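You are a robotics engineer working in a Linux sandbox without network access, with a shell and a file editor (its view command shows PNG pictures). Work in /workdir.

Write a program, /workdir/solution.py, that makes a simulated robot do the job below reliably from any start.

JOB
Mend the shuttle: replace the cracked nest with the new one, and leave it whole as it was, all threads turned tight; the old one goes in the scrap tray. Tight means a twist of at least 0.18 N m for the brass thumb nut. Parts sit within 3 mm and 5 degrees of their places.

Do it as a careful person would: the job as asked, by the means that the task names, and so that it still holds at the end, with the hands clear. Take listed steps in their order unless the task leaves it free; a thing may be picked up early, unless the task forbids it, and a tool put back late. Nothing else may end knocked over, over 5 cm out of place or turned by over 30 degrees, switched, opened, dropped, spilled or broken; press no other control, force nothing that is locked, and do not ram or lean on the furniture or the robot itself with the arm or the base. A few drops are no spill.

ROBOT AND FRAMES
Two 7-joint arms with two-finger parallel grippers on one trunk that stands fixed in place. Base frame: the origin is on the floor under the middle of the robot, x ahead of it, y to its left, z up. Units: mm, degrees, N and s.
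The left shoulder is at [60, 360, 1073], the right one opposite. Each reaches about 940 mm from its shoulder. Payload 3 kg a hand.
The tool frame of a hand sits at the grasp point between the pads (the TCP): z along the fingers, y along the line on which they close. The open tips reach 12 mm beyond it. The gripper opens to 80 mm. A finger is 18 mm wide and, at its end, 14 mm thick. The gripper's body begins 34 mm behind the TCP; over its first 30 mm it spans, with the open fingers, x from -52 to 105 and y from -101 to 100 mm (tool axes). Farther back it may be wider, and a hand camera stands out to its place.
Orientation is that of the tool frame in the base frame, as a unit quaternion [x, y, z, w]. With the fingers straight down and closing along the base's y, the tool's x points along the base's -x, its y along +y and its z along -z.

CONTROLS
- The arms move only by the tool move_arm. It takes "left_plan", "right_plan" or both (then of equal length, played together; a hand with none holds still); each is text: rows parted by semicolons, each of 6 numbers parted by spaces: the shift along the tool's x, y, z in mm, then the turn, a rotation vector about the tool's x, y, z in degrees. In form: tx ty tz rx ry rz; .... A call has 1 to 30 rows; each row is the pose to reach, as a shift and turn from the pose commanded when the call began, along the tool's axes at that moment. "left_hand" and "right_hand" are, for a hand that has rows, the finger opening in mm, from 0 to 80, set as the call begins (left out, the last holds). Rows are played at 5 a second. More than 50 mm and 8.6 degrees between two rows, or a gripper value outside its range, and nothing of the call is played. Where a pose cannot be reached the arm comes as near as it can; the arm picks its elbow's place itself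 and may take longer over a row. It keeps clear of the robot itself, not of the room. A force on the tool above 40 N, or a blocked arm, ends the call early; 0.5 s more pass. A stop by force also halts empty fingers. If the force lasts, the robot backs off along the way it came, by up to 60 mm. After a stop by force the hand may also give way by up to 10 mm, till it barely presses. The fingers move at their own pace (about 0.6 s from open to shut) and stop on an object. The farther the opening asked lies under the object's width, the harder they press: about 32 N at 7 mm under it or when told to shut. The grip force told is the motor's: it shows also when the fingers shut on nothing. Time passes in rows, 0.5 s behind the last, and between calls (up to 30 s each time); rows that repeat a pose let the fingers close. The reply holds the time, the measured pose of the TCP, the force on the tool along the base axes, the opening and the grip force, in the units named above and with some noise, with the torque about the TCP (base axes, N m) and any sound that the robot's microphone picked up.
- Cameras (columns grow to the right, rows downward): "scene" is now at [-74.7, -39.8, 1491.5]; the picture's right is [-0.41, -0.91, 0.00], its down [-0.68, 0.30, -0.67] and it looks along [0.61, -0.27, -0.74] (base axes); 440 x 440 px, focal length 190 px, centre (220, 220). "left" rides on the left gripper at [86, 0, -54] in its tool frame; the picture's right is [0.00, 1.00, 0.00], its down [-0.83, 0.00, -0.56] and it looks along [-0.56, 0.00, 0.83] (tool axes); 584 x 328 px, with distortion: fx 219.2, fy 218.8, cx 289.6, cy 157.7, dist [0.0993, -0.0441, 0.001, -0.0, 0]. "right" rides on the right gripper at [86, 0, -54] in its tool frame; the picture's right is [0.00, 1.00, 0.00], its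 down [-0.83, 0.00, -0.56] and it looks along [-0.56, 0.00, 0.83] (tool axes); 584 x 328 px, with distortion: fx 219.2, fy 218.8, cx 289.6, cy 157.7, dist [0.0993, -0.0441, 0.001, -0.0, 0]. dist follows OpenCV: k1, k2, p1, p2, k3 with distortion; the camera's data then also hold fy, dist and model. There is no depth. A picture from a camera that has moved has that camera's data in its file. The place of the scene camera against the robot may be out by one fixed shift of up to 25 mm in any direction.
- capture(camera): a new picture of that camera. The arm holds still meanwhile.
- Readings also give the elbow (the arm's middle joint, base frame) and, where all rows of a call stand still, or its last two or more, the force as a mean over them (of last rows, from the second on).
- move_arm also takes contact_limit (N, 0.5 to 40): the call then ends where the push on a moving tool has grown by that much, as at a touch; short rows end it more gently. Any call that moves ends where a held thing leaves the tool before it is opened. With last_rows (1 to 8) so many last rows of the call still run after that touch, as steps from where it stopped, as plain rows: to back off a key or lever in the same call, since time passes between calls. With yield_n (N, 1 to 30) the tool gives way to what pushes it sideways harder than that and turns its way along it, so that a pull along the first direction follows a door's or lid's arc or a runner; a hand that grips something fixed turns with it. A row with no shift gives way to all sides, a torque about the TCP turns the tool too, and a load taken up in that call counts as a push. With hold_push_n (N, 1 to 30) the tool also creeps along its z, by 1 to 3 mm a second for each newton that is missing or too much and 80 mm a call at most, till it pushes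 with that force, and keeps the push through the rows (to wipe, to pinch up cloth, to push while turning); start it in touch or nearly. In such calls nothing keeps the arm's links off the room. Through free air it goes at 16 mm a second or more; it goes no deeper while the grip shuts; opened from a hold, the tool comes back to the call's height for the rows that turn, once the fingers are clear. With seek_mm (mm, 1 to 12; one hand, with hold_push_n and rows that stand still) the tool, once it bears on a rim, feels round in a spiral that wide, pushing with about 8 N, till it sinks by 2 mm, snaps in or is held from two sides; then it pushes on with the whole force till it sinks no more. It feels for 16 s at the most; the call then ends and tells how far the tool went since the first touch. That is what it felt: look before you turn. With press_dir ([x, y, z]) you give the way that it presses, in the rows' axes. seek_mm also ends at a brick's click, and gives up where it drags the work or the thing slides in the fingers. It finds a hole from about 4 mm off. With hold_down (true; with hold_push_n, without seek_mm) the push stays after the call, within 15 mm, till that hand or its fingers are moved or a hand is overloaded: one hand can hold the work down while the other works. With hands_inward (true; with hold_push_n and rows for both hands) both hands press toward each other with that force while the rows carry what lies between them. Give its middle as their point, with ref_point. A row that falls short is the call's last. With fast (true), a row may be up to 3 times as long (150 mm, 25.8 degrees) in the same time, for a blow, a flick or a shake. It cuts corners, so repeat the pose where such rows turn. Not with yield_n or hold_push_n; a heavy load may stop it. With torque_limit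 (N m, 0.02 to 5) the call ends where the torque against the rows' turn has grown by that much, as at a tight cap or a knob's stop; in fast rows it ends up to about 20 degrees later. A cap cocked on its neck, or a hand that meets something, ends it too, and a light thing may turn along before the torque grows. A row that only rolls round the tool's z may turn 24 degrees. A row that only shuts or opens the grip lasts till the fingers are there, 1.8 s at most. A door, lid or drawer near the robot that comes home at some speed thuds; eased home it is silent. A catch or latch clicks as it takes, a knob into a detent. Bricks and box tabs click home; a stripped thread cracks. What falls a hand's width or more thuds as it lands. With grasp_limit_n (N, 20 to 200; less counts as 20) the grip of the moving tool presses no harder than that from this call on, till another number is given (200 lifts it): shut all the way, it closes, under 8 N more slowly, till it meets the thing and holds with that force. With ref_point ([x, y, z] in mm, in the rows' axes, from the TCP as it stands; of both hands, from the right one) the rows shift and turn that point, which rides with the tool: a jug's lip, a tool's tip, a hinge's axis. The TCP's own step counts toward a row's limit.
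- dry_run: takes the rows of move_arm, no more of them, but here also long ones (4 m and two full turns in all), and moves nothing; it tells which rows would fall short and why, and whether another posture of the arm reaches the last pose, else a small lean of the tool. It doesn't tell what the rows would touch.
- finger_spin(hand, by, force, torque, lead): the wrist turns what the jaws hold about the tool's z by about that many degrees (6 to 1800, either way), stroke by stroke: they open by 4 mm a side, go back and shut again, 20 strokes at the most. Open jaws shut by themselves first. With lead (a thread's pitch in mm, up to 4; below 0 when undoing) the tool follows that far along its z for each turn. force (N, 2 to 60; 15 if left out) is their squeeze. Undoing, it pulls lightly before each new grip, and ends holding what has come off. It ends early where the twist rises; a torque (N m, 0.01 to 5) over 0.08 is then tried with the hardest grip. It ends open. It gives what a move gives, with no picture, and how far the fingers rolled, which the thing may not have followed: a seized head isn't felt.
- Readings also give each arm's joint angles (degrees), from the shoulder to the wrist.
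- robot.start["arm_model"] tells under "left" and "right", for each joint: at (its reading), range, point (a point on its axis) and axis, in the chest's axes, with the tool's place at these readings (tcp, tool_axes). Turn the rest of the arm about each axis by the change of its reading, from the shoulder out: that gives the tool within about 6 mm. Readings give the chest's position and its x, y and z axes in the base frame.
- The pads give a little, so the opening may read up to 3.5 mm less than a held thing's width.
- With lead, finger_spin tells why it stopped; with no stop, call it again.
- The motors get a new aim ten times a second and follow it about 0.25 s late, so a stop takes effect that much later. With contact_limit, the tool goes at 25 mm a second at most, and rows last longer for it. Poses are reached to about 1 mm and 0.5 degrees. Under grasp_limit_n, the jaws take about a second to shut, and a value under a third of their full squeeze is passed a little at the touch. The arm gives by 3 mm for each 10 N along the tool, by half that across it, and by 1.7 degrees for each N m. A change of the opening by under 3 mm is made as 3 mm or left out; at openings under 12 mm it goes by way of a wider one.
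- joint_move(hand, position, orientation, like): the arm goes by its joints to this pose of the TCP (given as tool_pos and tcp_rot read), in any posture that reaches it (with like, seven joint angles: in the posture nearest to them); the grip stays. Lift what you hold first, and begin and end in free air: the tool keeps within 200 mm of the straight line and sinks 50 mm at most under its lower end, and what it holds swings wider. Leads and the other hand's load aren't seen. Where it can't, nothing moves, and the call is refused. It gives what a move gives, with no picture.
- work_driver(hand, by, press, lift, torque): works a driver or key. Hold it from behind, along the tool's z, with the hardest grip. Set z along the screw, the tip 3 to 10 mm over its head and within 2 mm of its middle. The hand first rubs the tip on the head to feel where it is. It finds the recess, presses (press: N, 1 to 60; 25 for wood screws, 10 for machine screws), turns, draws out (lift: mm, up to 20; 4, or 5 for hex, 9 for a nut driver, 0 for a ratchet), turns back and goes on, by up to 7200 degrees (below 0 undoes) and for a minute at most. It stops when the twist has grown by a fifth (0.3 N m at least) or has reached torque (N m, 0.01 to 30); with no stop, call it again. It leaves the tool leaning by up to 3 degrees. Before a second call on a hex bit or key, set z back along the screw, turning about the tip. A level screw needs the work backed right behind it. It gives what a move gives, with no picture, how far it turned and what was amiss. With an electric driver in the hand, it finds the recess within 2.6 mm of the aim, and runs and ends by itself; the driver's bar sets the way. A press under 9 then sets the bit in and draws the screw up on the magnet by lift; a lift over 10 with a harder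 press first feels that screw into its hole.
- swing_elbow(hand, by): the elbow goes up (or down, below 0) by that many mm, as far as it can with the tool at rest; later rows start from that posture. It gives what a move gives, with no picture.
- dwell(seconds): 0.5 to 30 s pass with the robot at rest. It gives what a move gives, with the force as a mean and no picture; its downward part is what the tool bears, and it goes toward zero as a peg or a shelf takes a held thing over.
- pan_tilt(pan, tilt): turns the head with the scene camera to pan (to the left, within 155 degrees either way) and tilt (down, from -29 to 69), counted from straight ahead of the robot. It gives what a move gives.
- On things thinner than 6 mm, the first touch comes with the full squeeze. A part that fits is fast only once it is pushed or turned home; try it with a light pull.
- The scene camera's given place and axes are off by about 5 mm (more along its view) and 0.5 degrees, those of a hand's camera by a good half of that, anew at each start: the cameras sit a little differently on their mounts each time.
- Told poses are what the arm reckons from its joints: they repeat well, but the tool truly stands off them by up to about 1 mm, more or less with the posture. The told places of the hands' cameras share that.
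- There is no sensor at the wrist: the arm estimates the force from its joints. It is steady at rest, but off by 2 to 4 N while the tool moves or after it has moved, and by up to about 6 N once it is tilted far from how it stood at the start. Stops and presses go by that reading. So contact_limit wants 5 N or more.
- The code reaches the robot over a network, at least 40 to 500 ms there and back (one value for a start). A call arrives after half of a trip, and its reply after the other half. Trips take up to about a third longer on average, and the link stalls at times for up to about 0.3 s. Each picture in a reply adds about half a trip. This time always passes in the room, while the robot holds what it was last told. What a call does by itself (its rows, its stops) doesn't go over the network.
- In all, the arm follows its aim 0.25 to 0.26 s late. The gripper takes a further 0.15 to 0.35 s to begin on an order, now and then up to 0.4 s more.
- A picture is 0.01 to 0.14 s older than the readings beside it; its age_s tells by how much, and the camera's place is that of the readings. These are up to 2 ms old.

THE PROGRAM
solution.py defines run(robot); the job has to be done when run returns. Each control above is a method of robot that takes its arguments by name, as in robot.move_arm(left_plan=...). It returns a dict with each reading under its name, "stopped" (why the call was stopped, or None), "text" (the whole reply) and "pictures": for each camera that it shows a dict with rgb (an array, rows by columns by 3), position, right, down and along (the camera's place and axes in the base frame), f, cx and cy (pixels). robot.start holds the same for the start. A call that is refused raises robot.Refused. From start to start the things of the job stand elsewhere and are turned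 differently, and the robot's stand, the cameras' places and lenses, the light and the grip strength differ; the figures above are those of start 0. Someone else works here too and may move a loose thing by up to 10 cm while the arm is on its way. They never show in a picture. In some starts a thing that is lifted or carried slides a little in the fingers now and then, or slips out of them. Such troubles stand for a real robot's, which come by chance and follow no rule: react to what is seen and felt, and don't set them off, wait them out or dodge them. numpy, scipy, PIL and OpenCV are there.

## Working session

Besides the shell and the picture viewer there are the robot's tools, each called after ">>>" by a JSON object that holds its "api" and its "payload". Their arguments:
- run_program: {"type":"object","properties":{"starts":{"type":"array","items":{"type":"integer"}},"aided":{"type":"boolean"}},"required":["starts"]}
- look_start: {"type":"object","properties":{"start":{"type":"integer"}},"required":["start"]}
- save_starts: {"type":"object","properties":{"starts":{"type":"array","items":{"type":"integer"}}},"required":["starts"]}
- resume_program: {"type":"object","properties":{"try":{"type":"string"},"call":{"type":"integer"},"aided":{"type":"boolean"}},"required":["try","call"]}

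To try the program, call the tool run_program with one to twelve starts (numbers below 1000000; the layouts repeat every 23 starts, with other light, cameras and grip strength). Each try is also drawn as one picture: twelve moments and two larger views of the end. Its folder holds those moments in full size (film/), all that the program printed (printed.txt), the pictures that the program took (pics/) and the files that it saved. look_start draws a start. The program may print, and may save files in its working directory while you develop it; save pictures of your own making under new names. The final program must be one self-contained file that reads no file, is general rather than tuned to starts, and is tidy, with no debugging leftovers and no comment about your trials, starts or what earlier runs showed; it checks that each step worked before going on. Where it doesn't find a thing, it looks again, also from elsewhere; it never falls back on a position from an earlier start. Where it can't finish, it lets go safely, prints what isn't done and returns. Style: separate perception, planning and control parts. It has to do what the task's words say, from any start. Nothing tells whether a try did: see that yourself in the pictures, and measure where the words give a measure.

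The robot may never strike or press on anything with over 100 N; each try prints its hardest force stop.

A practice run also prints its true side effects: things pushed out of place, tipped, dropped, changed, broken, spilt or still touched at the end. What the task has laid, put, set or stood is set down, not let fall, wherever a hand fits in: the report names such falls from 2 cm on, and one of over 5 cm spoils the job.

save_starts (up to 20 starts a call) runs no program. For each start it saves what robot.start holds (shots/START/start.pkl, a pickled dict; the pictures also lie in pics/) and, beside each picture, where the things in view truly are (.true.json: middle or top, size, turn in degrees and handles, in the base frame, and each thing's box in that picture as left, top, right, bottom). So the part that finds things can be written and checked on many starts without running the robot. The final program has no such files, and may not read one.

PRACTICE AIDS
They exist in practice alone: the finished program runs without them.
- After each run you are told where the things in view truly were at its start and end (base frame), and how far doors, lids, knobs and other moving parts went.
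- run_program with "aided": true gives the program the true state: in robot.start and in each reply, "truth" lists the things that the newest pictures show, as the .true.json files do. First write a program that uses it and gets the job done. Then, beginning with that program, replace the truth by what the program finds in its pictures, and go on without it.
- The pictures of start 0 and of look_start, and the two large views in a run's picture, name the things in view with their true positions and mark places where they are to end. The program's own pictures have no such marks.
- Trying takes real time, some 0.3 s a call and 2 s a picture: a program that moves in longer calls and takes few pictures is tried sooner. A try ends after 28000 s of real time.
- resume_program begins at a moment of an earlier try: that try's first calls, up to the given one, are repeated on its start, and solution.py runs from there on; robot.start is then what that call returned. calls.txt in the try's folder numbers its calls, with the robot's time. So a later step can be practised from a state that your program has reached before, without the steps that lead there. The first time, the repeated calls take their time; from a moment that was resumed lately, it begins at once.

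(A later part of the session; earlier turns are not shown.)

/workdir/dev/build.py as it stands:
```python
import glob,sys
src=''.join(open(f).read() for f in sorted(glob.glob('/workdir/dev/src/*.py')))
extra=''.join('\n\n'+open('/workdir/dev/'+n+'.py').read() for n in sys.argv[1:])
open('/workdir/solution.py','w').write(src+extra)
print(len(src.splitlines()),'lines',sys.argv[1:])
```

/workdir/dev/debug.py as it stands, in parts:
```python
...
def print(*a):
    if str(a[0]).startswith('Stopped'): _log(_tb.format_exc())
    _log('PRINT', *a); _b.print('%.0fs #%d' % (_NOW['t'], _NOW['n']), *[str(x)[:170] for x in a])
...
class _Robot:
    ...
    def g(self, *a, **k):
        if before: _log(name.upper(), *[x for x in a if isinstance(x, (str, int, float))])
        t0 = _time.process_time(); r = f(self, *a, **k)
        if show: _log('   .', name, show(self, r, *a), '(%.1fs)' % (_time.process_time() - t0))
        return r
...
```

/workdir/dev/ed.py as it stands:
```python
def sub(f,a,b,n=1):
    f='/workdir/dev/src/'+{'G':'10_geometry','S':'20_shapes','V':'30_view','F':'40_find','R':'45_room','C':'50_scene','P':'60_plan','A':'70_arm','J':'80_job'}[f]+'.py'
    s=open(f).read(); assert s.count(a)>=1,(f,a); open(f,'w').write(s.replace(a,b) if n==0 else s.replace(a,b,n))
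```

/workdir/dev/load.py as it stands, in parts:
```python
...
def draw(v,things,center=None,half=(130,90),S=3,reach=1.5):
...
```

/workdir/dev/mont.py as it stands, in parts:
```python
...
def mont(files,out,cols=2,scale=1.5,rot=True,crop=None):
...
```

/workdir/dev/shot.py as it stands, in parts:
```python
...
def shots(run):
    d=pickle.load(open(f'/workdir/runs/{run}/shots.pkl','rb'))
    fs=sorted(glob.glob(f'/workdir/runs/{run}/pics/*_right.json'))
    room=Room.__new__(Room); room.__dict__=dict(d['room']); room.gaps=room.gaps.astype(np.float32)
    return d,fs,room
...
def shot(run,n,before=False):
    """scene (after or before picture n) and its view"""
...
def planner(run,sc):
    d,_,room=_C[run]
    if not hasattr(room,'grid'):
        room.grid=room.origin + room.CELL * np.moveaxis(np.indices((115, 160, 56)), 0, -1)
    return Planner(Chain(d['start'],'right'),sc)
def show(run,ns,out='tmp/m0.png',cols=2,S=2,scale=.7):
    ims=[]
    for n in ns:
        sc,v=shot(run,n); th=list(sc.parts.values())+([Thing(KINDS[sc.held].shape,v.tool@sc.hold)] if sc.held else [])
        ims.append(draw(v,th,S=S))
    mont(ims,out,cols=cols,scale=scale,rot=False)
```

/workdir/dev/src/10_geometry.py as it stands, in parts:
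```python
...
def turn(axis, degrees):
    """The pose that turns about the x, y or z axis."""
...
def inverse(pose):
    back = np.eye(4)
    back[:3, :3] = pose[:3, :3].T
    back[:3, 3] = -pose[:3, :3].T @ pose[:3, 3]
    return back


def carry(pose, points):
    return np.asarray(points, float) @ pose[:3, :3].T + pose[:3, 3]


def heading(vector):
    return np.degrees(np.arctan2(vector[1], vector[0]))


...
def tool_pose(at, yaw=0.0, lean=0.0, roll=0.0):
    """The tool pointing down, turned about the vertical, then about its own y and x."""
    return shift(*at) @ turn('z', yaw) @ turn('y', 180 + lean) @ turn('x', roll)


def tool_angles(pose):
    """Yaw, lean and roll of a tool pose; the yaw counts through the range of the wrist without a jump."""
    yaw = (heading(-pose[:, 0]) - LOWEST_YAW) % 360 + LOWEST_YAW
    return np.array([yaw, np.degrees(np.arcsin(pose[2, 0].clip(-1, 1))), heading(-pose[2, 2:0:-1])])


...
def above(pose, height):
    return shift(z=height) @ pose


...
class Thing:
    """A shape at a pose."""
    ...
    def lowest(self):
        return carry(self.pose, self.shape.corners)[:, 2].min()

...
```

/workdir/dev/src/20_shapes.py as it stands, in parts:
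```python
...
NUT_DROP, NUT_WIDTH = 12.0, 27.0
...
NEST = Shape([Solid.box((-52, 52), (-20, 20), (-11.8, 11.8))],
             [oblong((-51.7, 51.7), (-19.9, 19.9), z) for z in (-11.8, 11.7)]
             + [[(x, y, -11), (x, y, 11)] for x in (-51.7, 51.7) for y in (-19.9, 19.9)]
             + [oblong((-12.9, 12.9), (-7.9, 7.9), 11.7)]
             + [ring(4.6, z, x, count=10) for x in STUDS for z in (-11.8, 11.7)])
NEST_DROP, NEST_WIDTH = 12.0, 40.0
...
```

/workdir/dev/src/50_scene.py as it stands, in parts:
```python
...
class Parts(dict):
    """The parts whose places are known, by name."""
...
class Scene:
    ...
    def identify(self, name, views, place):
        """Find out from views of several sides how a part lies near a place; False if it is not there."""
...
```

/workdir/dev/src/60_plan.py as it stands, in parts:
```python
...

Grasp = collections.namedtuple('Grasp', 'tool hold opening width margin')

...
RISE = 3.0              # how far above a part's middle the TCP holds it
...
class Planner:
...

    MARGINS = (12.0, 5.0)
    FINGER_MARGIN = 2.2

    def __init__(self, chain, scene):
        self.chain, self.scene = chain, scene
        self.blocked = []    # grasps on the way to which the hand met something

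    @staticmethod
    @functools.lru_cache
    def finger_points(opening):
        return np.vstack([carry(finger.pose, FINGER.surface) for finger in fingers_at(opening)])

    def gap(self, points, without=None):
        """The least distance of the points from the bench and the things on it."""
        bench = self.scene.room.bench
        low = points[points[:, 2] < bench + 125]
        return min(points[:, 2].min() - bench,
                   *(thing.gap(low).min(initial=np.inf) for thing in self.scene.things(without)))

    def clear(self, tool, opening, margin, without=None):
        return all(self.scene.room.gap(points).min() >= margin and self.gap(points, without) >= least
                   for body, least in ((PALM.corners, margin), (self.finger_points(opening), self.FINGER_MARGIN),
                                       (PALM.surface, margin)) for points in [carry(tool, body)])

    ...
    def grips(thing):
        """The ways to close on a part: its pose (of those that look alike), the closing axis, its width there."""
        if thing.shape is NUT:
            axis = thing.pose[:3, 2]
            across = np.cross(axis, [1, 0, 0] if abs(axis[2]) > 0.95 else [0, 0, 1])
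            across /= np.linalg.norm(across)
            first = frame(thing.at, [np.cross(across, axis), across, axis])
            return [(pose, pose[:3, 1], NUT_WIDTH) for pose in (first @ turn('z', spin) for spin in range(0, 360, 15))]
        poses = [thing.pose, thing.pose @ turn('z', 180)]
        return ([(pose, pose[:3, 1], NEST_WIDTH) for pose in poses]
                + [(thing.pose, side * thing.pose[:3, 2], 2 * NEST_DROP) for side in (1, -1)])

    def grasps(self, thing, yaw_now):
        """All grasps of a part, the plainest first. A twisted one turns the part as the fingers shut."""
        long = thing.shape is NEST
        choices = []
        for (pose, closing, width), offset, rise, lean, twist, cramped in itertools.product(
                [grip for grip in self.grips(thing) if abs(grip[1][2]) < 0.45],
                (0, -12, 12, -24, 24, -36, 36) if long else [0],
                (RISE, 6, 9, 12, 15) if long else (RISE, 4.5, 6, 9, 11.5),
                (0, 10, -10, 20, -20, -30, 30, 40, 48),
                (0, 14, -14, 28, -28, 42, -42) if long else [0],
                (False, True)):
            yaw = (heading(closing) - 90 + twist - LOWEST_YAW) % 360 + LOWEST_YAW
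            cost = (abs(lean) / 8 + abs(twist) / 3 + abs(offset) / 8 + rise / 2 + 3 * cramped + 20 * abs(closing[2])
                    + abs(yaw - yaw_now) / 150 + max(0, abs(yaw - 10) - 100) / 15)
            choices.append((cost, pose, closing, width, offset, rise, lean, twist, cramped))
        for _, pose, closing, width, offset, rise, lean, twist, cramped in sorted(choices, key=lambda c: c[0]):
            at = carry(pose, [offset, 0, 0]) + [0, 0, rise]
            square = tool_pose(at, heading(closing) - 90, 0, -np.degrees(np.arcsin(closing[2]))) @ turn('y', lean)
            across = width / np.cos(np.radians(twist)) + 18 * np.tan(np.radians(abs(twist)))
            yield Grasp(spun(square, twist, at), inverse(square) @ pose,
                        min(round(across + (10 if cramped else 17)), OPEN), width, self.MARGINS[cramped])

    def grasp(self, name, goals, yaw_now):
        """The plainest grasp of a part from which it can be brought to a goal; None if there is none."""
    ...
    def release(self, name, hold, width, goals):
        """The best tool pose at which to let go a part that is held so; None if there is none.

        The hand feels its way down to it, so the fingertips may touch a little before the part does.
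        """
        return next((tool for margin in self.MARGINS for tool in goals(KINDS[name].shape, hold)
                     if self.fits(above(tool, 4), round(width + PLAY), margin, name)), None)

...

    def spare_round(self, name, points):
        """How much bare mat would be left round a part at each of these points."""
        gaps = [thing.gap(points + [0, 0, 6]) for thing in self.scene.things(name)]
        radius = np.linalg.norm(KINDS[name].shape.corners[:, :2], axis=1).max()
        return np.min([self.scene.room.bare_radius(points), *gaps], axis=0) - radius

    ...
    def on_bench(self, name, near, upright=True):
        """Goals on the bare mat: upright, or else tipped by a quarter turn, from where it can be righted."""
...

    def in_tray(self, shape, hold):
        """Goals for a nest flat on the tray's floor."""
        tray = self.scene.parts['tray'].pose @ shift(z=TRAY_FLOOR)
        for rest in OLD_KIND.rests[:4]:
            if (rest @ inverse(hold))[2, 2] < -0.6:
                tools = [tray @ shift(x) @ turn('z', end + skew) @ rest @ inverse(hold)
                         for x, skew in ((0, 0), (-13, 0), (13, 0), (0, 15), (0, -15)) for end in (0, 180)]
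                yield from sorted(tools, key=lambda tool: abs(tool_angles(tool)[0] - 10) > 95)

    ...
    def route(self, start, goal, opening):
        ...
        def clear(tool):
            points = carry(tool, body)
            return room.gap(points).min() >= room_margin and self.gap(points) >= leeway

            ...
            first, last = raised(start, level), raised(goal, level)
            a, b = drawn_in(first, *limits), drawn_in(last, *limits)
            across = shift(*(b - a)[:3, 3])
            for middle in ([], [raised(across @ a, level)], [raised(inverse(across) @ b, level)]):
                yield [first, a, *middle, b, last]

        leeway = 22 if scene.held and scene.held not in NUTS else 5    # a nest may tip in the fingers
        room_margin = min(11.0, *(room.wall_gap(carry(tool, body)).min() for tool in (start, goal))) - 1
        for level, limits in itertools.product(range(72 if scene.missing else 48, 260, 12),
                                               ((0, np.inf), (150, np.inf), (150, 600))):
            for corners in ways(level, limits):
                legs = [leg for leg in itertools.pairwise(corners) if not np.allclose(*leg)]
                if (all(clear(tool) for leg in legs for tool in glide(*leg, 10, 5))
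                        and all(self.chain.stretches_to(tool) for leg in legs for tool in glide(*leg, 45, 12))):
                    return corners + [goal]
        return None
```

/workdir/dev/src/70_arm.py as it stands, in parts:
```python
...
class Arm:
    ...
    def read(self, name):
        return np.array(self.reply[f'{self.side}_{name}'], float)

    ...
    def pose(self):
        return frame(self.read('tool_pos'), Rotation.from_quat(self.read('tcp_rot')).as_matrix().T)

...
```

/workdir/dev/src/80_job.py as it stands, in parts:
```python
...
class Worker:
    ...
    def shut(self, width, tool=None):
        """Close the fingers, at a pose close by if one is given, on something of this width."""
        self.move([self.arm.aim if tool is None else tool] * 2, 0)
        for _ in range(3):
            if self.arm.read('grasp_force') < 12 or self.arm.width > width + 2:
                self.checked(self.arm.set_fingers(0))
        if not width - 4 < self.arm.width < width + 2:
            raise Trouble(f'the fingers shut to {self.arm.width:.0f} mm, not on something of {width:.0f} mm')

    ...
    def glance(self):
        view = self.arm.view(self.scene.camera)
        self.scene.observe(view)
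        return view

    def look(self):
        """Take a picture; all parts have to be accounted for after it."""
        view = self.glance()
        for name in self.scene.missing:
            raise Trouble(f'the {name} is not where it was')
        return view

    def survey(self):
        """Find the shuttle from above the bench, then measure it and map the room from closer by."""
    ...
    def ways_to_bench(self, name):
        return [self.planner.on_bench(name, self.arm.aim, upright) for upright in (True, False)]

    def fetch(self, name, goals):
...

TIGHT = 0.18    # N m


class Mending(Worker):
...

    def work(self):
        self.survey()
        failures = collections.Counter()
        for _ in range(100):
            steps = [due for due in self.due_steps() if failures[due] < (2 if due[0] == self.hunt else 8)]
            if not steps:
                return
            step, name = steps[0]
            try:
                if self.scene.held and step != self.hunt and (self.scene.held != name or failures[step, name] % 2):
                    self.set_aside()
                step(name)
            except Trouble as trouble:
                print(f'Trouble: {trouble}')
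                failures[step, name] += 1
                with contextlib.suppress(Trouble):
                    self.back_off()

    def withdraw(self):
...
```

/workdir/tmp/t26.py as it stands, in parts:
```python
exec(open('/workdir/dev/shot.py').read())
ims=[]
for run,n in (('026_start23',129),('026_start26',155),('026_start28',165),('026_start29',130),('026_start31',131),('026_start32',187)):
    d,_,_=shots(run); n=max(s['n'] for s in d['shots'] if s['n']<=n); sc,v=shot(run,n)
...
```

```bash
cd /workdir; cat > tmp/e1.py <<'E'
exec(open('/workdir/dev/ed.py').read())
# A: straight routes first
sub('P','''        for level, limits in itertools.product(range(72 if scene.missing else 48, 260, 12),
                                               ((0, np.inf), (150, np.inf), (150, 600))):
''','''        choices = [(level + detour, level, limits) for level in range(72 if scene.missing else 48, 260, 12)
                   for detour, limits in ((0, (0, np.inf)), (30, (150, np.inf)), (120, (150, 600)))]
        for _, level, limits in sorted(choices):
''')
# B: grip across the edges of a nest that leans
sub('P','''        poses = [thing.pose, thing.pose @ turn('z', 180)]
        return ([(pose, pose[:3, 1], NEST_WIDTH) for pose in poses]
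                + [(thing.pose, side * thing.pose[:3, 2], 2 * NEST_DROP) for side in (1, -1)])
''','''        poses = [thing.pose, thing.pose @ turn('z', 180)]
        grips = ([(pose, pose[:3, 1], NEST_WIDTH) for pose in poses]
                 + [(thing.pose, side * thing.pose[:3, 2], 2 * NEST_DROP) for side in (1, -1)])
        if np.abs(thing.pose[2, 1:3]).min() > 0.15:    # it leans, and may be taken by two edges
            level = turn('z', heading(thing.pose[:, 0]))[:3, 1]
            grips += [(thing.pose, side * level, np.ptp(carry(thing.pose, NEST.corners) @ level)) for side in (1, -1)]
        return grips
''')
sub('P','''    def in_tray(self, shape, hold):''','''    def anyhow(self, name, near):
        """Goals on the bare mat for a part that is held askew; it tips onto a side when it is let go."""
        spots, yaw_now = self.spots(name, near[:3, 3]), tool_angles(near)[0]

        def goals(shape, hold):
            for lean, spot, yaw in itertools.product((0, 20, -20, 40), spots, (yaw_now, 0, 60, -60)):
                tool = tool_pose(spot, yaw, lean)
                yield above(tool, spot[2] - Thing(shape, tool @ hold).lowest())
        return goals

    def in_tray(self, shape, hold):''')
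sub('J','''        return [self.planner.on_bench(name, self.arm.aim, upright) for upright in (True, False)]
''','''        near = self.arm.aim
        return [*(self.planner.on_bench(name, near, upright) for upright in (True, False)), self.planner.anyhow(name, near)]
''')
sub('J','if not width - 4 < self.arm.width < width + 2:','if not 0.8 * width < self.arm.width < width + 2:')
# C
sub('J','''        """Take a picture; all parts have to be accounted for after it."""
        view = self.glance()
        for name in self.scene.missing:
''','''        """Take a picture; no part may go missing in it."""
        missing = set(self.scene.missing)
        view = self.glance()
        for name in self.scene.missing.keys() - missing:
''')
sub('J','''            step, name = steps[0]
            try:
''','''            (step, name), reply = steps[0], self.arm.reply
            try:
''')
sub('J','''                step(name)
            except Trouble as trouble:
                print(f'Trouble: {trouble}')
                failures[step, name] += 1
''','''                step(name)
                if step != self.hunt:
                    failures.clear()
            except Trouble as trouble:
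                print(f'Trouble: {trouble}')
                failures[step, name] += TRIES if self.arm.reply is reply else TRIES // 2 if step == self.hunt else 1
''')
sub('J','''if failures[due] < (2 if due[0] == self.hunt else 8)]''','''if failures[due] < TRIES]''')
sub('J','''TIGHT = 0.18    # N m
''','''TIGHT = 0.18    # N m
TRIES = 8
''')
sub('J','''    def work(self):
        self.survey()
''','''    def work(self):
        """A step that fails again and again, or before the arm has even moved, waits till another one has worked."""
        self.survey()
''')
E
python tmp/e1.py; python tmp/plan.py | cut -c1-200
```

```text
0 old nest ['[ 769. -245.  819.] [-90.  -0.  -0.]', '[ 769. -245.  819.] [-90.  -0.  -0.]', '[716.   1. 819.] [-1. -0. -0.]', '[716.   1. 819.] [-1. -0. -0.]', '[716.   1. 787.] [-1. -0. -0.]'] 0.1
0 new nest ['[ 642. -404.  795.] [47. -0. -0.]', '[ 642. -404.  795.] [47. -0. -0.]', '[ 642. -404.  795.] [90. -0. -0.]', '[ 769. -245.  806.] [90. -0. -0.]', '[ 769. -245.  806.] [90. -0. -0.]', '[ 
1 old nest ['[ 771. -245.  818.] [90. -0. -0.]', '[ 771. -245.  818.] [90. -0. -0.]', '[695. -41. 818.] [-14.  -0.  -0.]', '[695. -41. 818.] [-14.  -0.  -0.]', '[695. -41. 786.] [-14.  -0.  -0.]'] 0.2
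1 new nest ['[ 824. -380.  806.] [61. -0. -0.]', '[ 824. -380.  806.] [61. -0. -0.]', '[ 771. -245.  806.] [90. -0. -0.]', '[ 771. -245.  806.] [90. -0. -0.]', '[ 771. -245.  806.] [90. -0. -0.]'] 0.1
3 old nest ['[ 770. -294.  819.] [90. -0. -0.]', '[ 770. -294.  819.] [90. -0. -0.]', '[715. -65. 819.] [ 5. -0. -0.]', '[715. -65. 819.] [ 5. -0. -0.]', '[715. -65. 787.] [ 5. -0. -0.]'] 0.1
3 new nest ['[ 650. -316.  795.] [-71.  -0.  -0.]', '[ 650. -316.  795.] [-71.  -0.  -0.]', '[ 650. -316.  795.] [90. -0. -0.]', '[ 770. -294.  806.] [90. -0. -0.]', '[ 770. -294.  806.] [90. -0. -0.]
4 old nest ['[ 769. -295.  819.] [90. -0. -0.]', '[ 769. -295.  819.] [90. -0. -0.]', '[672. -58. 819.] [ 9. -0. -0.]', '[672. -58. 819.] [ 9. -0. -0.]', '[672. -58. 787.] [ 9. -0. -0.]'] 0.1
6 old nest ['[ 770. -295.  819.] [-90.  -0.  -0.]', '[ 770. -295.  819.] [-90.  -0.  -0.]', '[723. -58. 819.] [-7. -0. -0.]', '[723. -58. 819.] [-7. -0. -0.]', '[723. -58. 787.] [-7. -0. -0.]'] 0.1
6 new nest ['[ 661. -352.  807.] [17. -0. -0.]', '[ 661. -352.  807.] [17. -0. -0.]', '[ 770. -295.  807.] [90. -0. -0.]', '[ 770. -295.  807.] [90. -0. -0.]', '[ 770. -295.  806.] [90. -0. -0.]'] 0.1
9 old nest ['[ 770. -245.  819.] [90. -0. -0.]', '[ 770. -245.  819.] [90. -0. -0.]', '[703. -32. 819.] [35. -0. -0.]', '[703. -32. 819.] [35. -0. -0.]', '[703. -32. 787.] [35. -0. -0.]'] 0.1
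9 new nest ['[ 704. -464.  795.] [-109.   -0.   -0.]', '[ 704. -464.  795.] [-109.   -0.   -0.]', '[ 770. -257.  806.] [90. -0. -0.]', '[ 770. -257.  806.] [90. -0. -0.]', '[ 770. -257.  806.] [90. -0
10 old nest ['[ 769. -245.  821.] [-90.  10.  -0.]', '[ 769. -245.  821.] [-90.  10.  -0.]', '[801. -35. 821.] [158.  10.  -0.]', '[801. -35. 821.] [158.  10.  -0.]', '[801. -35. 789.] [158.  10.  -0.
10 new nest ['[ 657. -432.  797.] [-16. -10.  -0.]', '[ 657. -432.  797.] [-16. -10.  -0.]', '[ 769. -245.  809.] [-16. -10.  -0.]', '[ 769. -245.  809.] [ 90. -10.  -0.]', '[ 769. -245.  809.] [ 90. 
11 old nest ['[ 771. -244.  822.] [90. 10. -0.]', '[ 771. -244.  822.] [90. 10. -0.]', '[796. -29. 822.] [155.  10.  -0.]', '[796. -29. 822.] [155.  10.  -0.]', '[796. -29. 790.] [155.  10.  -0.]'] 0.
11 new nest ['[ 696. -390.  807.] [49. -0. -0.]', '[ 696. -390.  807.] [49. -0. -0.]', '[ 771. -244.  807.] [90. -0. -0.]', '[ 771. -244.  807.] [90. -0. -0.]', '[ 771. -244.  806.] [90. -0. -0.]'] 0.
12 old nest ['[ 770. -257.  825.] [ 90. -20.  -0.]', '[ 770. -257.  825.] [ 90. -20.  -0.]', '[833. -48. 825.] [  4. -20.  -0.]', '[833. -48. 825.] [  4. -20.  -0.]', '[833. -48. 793.] [  4. -20.  -0.
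12 new nest ['[ 684. -404.  807.] [-26.  -0.  -0.]', '[ 684. -404.  807.] [-26.  -0.  -0.]', '[ 770. -245.  807.] [90. -0. -0.]', '[ 770. -245.  807.] [90. -0. -0.]', '[ 770. -245.  806.] [90. -0. -0.
15 old nest ['[ 770. -244.  819.] [-90.  -0.  -0.]', '[ 770. -244.  819.] [-90.  -0.  -0.]', '[732. -29. 819.] [38. -0. -0.]', '[732. -29. 819.] [38. -0. -0.]', '[732. -29. 787.] [38. -0. -0.]'] 0.2
15 new nest ['[ 869. -226.  810.] [ 54. -20.  -0.]', '[ 869. -226.  810.] [ 54. -20.  -0.]', '[ 770. -256.  810.] [ 90. -20.  -0.]', '[ 770. -256.  810.] [ 90. -20.  -0.]', '[ 770. -256.  810.] [ 90. 
17 old nest ['[ 770. -247.  819.] [90. -0. -0.]', '[ 770. -247.  819.] [90. -0. -0.]', '[678. -37. 819.] [21. -0. -0.]', '[678. -37. 819.] [21. -0. -0.]', '[678. -37. 787.] [21. -0. -0.]'] 0.1
17 new nest ['[ 893. -352.  807.] [ 38. -20.  -0.]', '[ 893. -352.  807.] [ 38. -20.  -0.]', '[ 770. -259.  818.] [ 90. -20.  -0.]', '[ 770. -259.  818.] [ 90. -20.  -0.]', '[ 770. -259.  818.] [ 90. 
19 old nest ['[ 770. -243.  819.] [-90.  -0.  -0.]', '[ 770. -243.  819.] [-90.  -0.  -0.]', '[713.  -6. 819.] [-10.  -0.  -0.]', '[713.  -6. 819.] [-10.  -0.  -0.]', '[713.  -6. 787.] [-10.  -0.  -0.
19 new nest ['[ 653. -311.  807.] [89. -0. -0.]', '[ 653. -311.  807.] [89. -0. -0.]', '[ 770. -255.  807.] [90. -0. -0.]', '[ 770. -255.  807.] [90. -0. -0.]', '[ 770. -255.  806.] [90. -0. -0.]'] 0.
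```

```bash
cd /workdir; python - <<'E'
exec(open('/workdir/dev/ed.py').read())
sub('J','''                failures[step, name] += TRIES if self.arm.reply is reply else TRIES // 2 if step == self.hunt else 1
''','''                idle = self.arm.reply is reply and not self.scene.held
                failures[step, name] += TRIES if idle else TRIES // 2 if step == self.hunt else 1
''')
E
cat > tmp/t27.py <<'E'
exec(open('/workdir/dev/shot.py').read())
def sh(t): return 'None' if t is None else '%s %s'%(t[:3,3].round(),tool_angles(t).round())
cases=[('026_start23',129,'old nest',(672,-257)),('026_start26',155,'old nest',(690,-301)),('026_start28',165,'new nest',(684,-254)),('026_start29',130,'old nest',(636,-222)),('026_start31',131,'old nest',(686,-265)),('026_start32',172,'old nest',(636,-215))]
ims=[]
for run,n,name,at in cases:
    d,_,_=shots(run); ns=[s['n'] for s in d['shots']]; k=ns.index(n)
    vs=[shot(run,m)[1] for m in ns[k-2:k+1]]; sc,_=shot(run,n); sc.parts=Parts(sc.parts)
    for v in vs: v.camera=sc.camera
    ok=sc.identify(name,vs,np.r_[at,720.]); pl=planner(run,sc)
    print(run,ok,ok and sc.parts[name].pose[:3,3],ok and np.degrees(np.arcsin(sc.parts[name].pose[2,:3])))
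    if not ok: continue
    near=vs[-1].tool
    for lab,go in (('goal',pl.in_tray if name=='old nest' else pl.on_studs),('up',pl.on_bench(name,near)),('tip',pl.on_bench(name,near,False)),('any',pl.anyhow(name,near))):
        t0=time.time(); g=pl.grasp(name,go,0); print('   ',lab,g and (sh(g.tool),g.hold[:3,3],g.opening,round(g.width,1),sh(pl.release(name,g.hold,g.width,go))),'%.1f'%(time.time()-t0))
    ims+= [draw(v,list(sc.parts.values()),center=sc.parts[name].at,S=2) for v in vs]
mont(ims,'tmp/m0.png',cols=3,scale=.9,rot=False)
E
python tmp/t27.py
```

```text
026_start23 True [ 672.56 -257.6   742.03] [ -0.27 -39.38 -50.62]
    goal None 4.3
    up None 2.9
    tip ('[ 670. -281.  745.] [-96. -30.  -0.]', array([22.34,  0.  , -9.3 ]), 56, np.float64(45.9), '[ 744. -413.  750.] [90. 54. -9.]') 0.6
    any ('[ 670. -281.  745.] [-96.  -0.  -0.]', array([24.  ,  0.  ,  3.11]), 63, np.float64(45.9), '[ 781. -401.  745.] [-55.  -0.  -0.]') 0.1
026_start26 True [ 689.83 -301.41  741.8 ] [-0.52 40.89 49.1 ]
    goal None 5.0
    up None 3.0
    tip None 6.3
    any ('[ 690. -301.  757.] [-77.  -0.  -0.]', array([ 0.,  0., 15.]), 63, np.float64(45.7), '[ 656. -452.  756.] [-55.  -0.  -0.]') 0.2
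026_start28 True [ 684.17 -254.45  740.44] [-0.05 30.47 59.53]
    goal None 0.6
    up None 3.0
    tip ('[ 680. -243.  749.] [-71. -30.  -0.]', array([-5.9 ,  0.  , 13.79]), 63, np.float64(46.4), '[ 645. -367.  786.] [ 0. 53. -7.]') 0.3
    any ('[ 684. -254.  752.] [-71.  -0.  -0.]', array([ 0.,  0., 12.]), 63, np.float64(46.4), '[ 638. -365.  752.] [-55.  -0.  -0.]') 0.1
026_start29 True [ 636.65 -222.43  744.82] [-15.23   0.06  74.77]
    goal ('[ 637. -234.  754.] [90. -0. -0.]', array([-11.58,  -0.01,   9.15]), 57, 40.0, '[709. -57. 742.] [ -7. -15.  -0.]') 0.2
    up ('[ 637. -222.  748.] [ 90. -10.  -0.]', array([ 0.52, -0.  ,  2.95]), 57, 40.0, '[ 637. -199.  735.] [  0. -25.  -0.]') 0.0
    tip ('[ 637. -222.  751.] [ 90. -20.  -0.]', array([ 2.05, -0.01,  5.64]), 57, 40.0, '[ 638. -205.  774.] [-90.  55.   0.]') 0.1
    any ('[ 637. -222.  748.] [ 90. -10.  -0.]', array([ 0.52, -0.  ,  2.95]), 57, 40.0, '[ 638. -199.  756.] [-55.  -0.  -0.]') 0.0
026_start31 True [ 686.25 -265.32  740.82] [ 0.   31.19 58.81]
    goal None 3.7
    up None 3.0
    tip ('[ 684. -289.  750.] [-95. -30.  -0.]', array([25.28,  0.  , -4.21]), 56, np.float64(46.4), '[ 799. -425.  751.] [90. 53. -7.]') 1.5
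    any ('[ 686. -265.  753.] [85. -0. -0.]', array([ 0.,  0., 12.]), 63, np.float64(46.4), '[ 782. -401.  753.] [-55.  -0.  -0.]') 0.1
026_start32 True [ 636.11 -214.91  740.6 ] [ 0.01 31.93 58.07]
    goal None 3.7
    up None 3.0
    tip ('[ 636. -215.  750.] [ 44. -30.  -0.]', array([4.5 , 0.  , 7.79]), 63, np.float64(46.4), '[ 646. -368.  774.] [-30.  53.   7.]') 0.1
    any ('[ 636. -215.  744.] [44. -0. -0.]', array([0., 0., 3.]), 63, np.float64(46.4), '[ 638. -364.  744.] [-55.  -0.  -0.]') 0.0
```

```bash
cd /workdir; python - <<'E'
exec(open('/workdir/dev/ed.py').read())
sub('P','''Grasp = collections.namedtuple''','''Grip = collections.namedtuple('Grip', 'pose closing width rises')
Grasp = collections.namedtuple''')
sub('P','''        """The ways to close on a part: its pose (of those that look alike), the closing axis, its width there."""
''','''        """The ways to close on a part, for each of the poses in which it looks alike."""
''')
sub('P','''            return [(pose, pose[:3, 1], NUT_WIDTH) for pose in (first @ turn('z', spin) for spin in range(0, 360, 15))]
        poses = [thing.pose, thing.pose @ turn('z', 180)]
        grips = ([(pose, pose[:3, 1], NEST_WIDTH) for pose in poses]
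                 + [(thing.pose, side * thing.pose[:3, 2], 2 * NEST_DROP) for side in (1, -1)])
''','''            poses = [first @ turn('z', spin) for spin in range(0, 360, 15)]
            return [Grip(pose, pose[:3, 1], NUT_WIDTH, (RISE, 4.5, 6, 9, 11.5)) for pose in poses]
        poses, rises = [thing.pose, thing.pose @ turn('z', 180)], (RISE, 6, 9, 12, 15)
        grips = ([Grip(pose, pose[:3, 1], NEST_WIDTH, rises) for pose in poses]
                 + [Grip(thing.pose, side * thing.pose[:3, 2], 2 * NEST_DROP, rises) for side in (1, -1)])
''')
sub('P','''            grips += [(thing.pose, side * level, np.ptp(carry(thing.pose, NEST.corners) @ level)) for side in (1, -1)]
''','''            width = np.ptp(carry(thing.pose, NEST.corners) @ level)
            grips += [Grip(thing.pose, side * level, width, (RISE, 5.5, 8)) for side in (1, -1)]
''')
sub('P','''        for (pose, closing, width), offset, rise, lean, twist, cramped in itertools.product(
                [grip for grip in self.grips(thing) if abs(grip[1][2]) < 0.45],
                (0, -12, 12, -24, 24, -36, 36) if long else [0],
                (RISE, 6, 9, 12, 15) if long else (RISE, 4.5, 6, 9, 11.5),
''','''        for ((pose, closing, width, _), rise), offset, lean, twist, cramped in itertools.product(
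                [(grip, rise) for grip in self.grips(thing) if abs(grip.closing[2]) < 0.45 for rise in grip.rises],
                (0, -12, 12, -24, 24, -36, 36) if long else [0],
''')
sub('P','''        def goals(shape, hold):
            for tip in tips:
''','''        def goals(shape, hold):
            for tip in () if self.askew(shape, hold) else tips:
''')
sub('P','''            if (rest @ inverse(hold))[2, 2] < -0.6:
''','''            if (rest @ inverse(hold))[2, 2] < -0.6 and not self.askew(shape, hold):
''')
sub('P','''    def spare_round(self''','''    @staticmethod
    def askew(shape, hold):
        """Whether a nest is held by two edges and not by two faces."""
        return shape is NEST and np.abs(hold[1, :3]).max() < 0.99

    def spare_round(self''')
sub('P','''"""Goals on the bare mat for a part that is held askew; it tips onto a side when it is let go."""''','''"""Goals on the bare mat for a part however it is held; it tips onto a side when it is let go."""''')
sub('J','if not 0.8 * width < self.arm.width < width + 2:','if not min(width, NUT_WIDTH) - 4 < self.arm.width < width + 2:')
E
python tmp/t27.py
```

```text
026_start23 True [ 672.56 -257.6   742.03] [ -0.27 -39.38 -50.62]
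    goal None 0.5
    up None 0.4
    tip None 0.4
    any ('[ 670. -281.  745.] [-96.  -0.  -0.]', array([24.  ,  0.  ,  3.11]), 63, np.float64(45.9), '[ 781. -401.  745.] [-55.  -0.  -0.]') 0.1
026_start26 True [ 689.83 -301.41  741.8 ] [-0.52 40.89 49.1 ]
    goal None 0.5
    up None 0.4
    tip None 0.4
    any None 3.5
026_start28 True [ 684.17 -254.45  740.44] [-0.05 30.47 59.53]
    goal None 0.4
    up None 0.4
    tip None 0.4
    any ('[ 676. -232.  746.] [-71.  -0.  -0.]', array([-24.  ,  -0.  ,   5.48]), 63, np.float64(46.4), '[ 638. -365.  746.] [-55.  -0.  -0.]') 0.1
026_start29 True [ 636.65 -222.43  744.82] [-15.23   0.06  74.77]
    goal ('[ 637. -234.  754.] [90. -0. -0.]', array([-11.58,  -0.01,   9.15]), 57, 40.0, '[709. -57. 742.] [ -7. -15.  -0.]') 0.2
    up ('[ 637. -222.  748.] [ 90. -10.  -0.]', array([ 0.52, -0.  ,  2.95]), 57, 40.0, '[ 637. -199.  735.] [  0. -25.  -0.]') 0.0
    tip ('[ 637. -222.  751.] [ 90. -20.  -0.]', array([ 2.05, -0.01,  5.64]), 57, 40.0, '[ 638. -205.  774.] [-90.  55.   0.]') 0.1
    any ('[ 637. -222.  748.] [ 90. -10.  -0.]', array([ 0.52, -0.  ,  2.95]), 57, 40.0, '[ 638. -199.  756.] [-55.  -0.  -0.]') 0.0
026_start31 True [ 686.25 -265.32  740.82] [ 0.   31.19 58.81]
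    goal None 0.5
    up None 0.4
    tip None 0.4
    any ('[ 684. -289.  746.] [85. -0. -0.]', array([-24. ,   0. ,   5.5]), 63, np.float64(46.4), '[ 782. -401.  746.] [-55.  -0.  -0.]') 0.1
026_start32 True [ 636.11 -214.91  740.6 ] [ 0.01 31.93 58.07]
    goal None 0.5
    up None 0.4
    tip None 0.4
    any ('[ 636. -215.  744.] [44. -0. -0.]', array([0., 0., 3.]), 63, np.float64(46.4), '[ 638. -364.  744.] [-55.  -0.  -0.]') 0.0
```

View /workdir/tmp/m0.png

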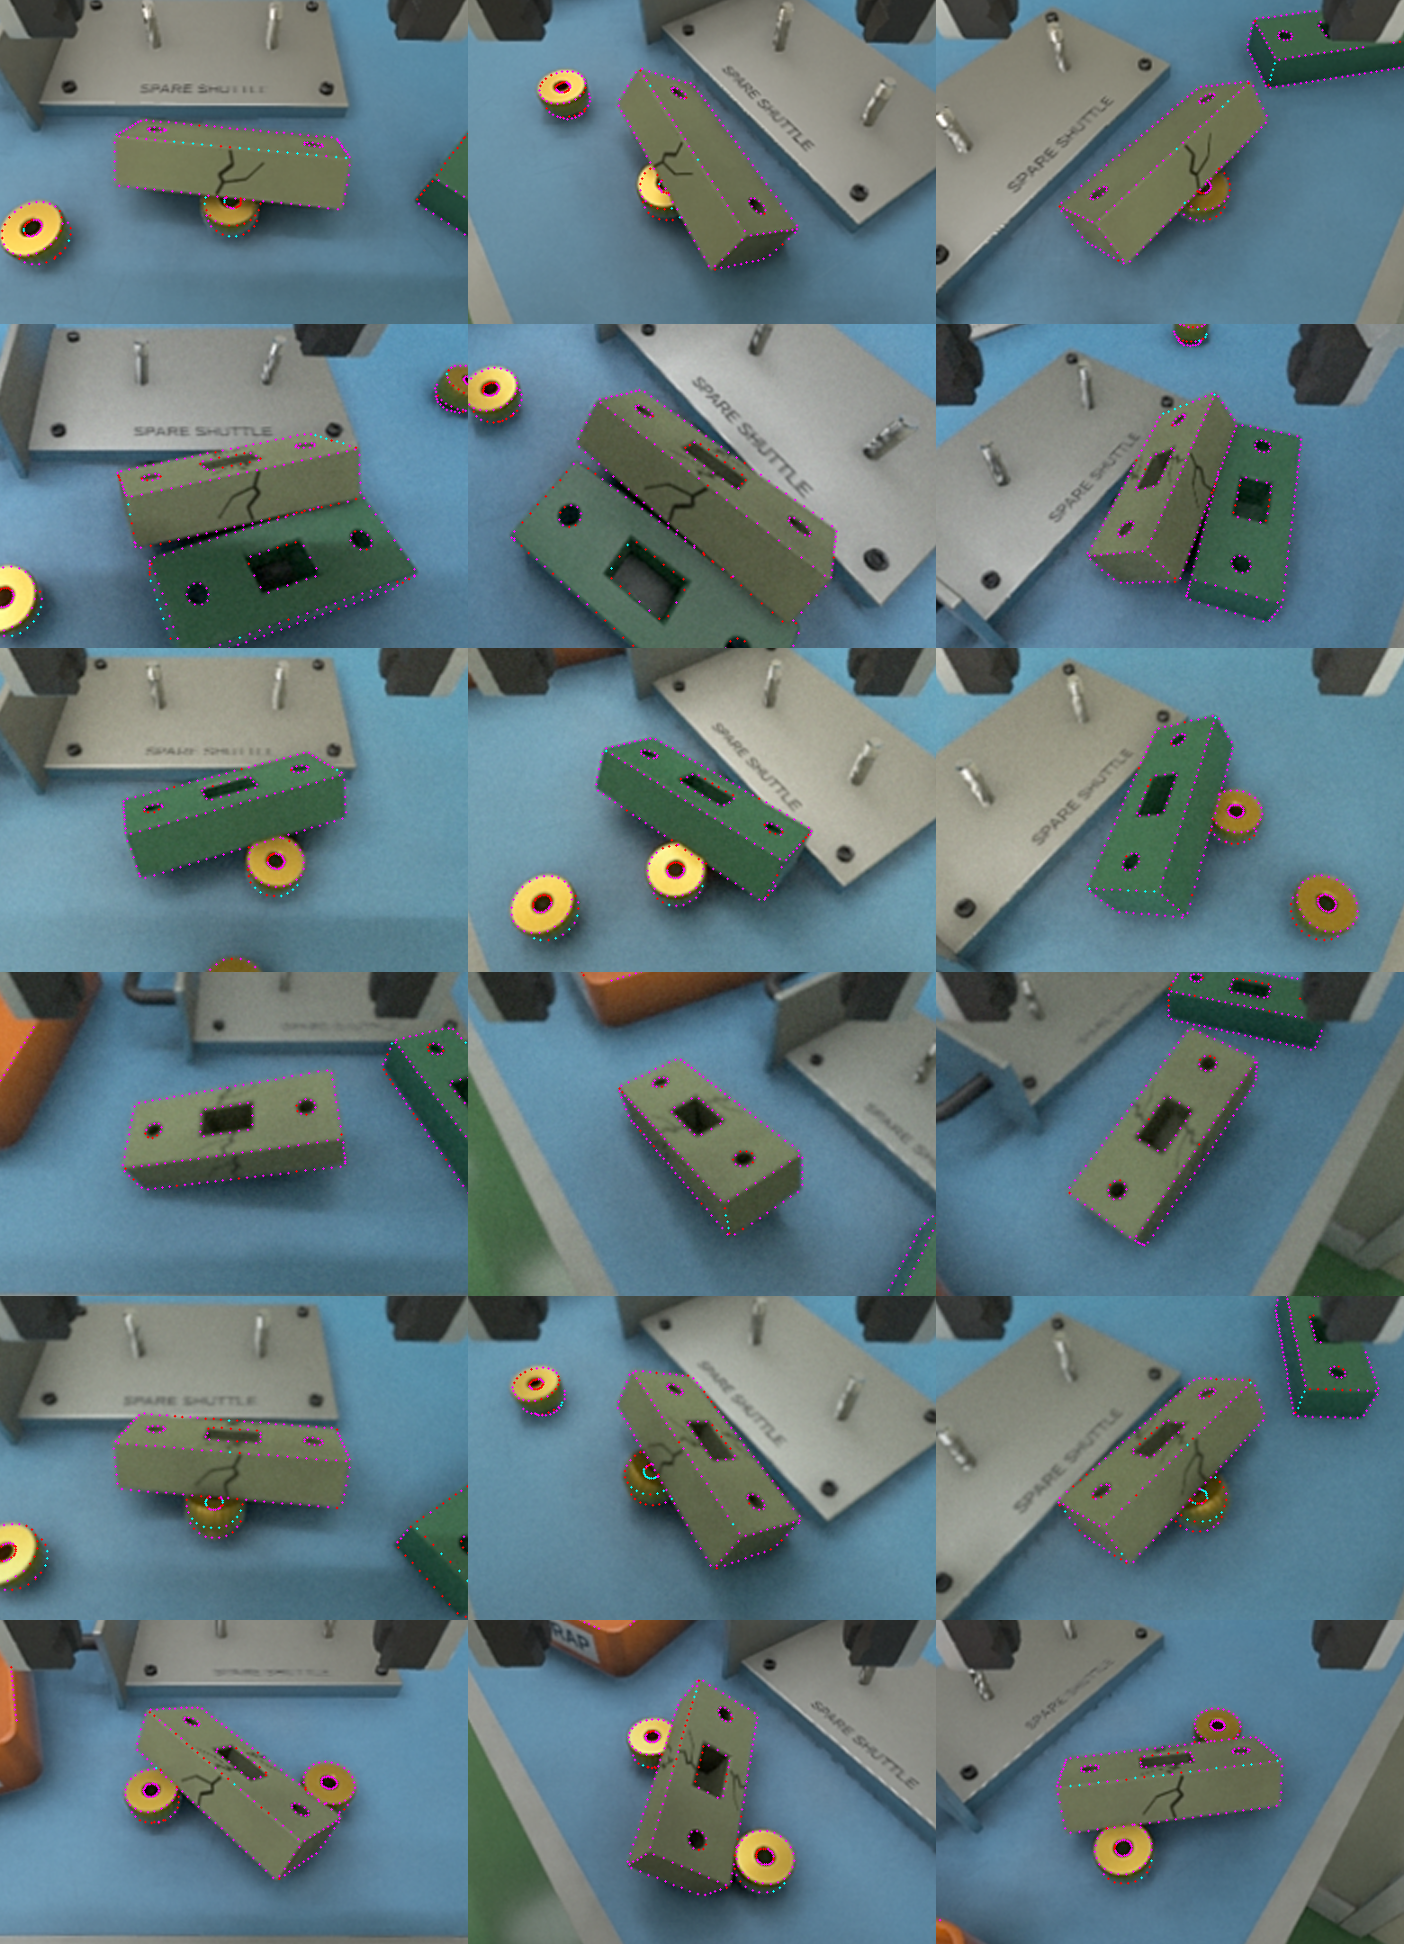

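```bash
cd /workdir; python dev/build.py debug inject
```

```text
1901 lines ['debug', 'inject']
```

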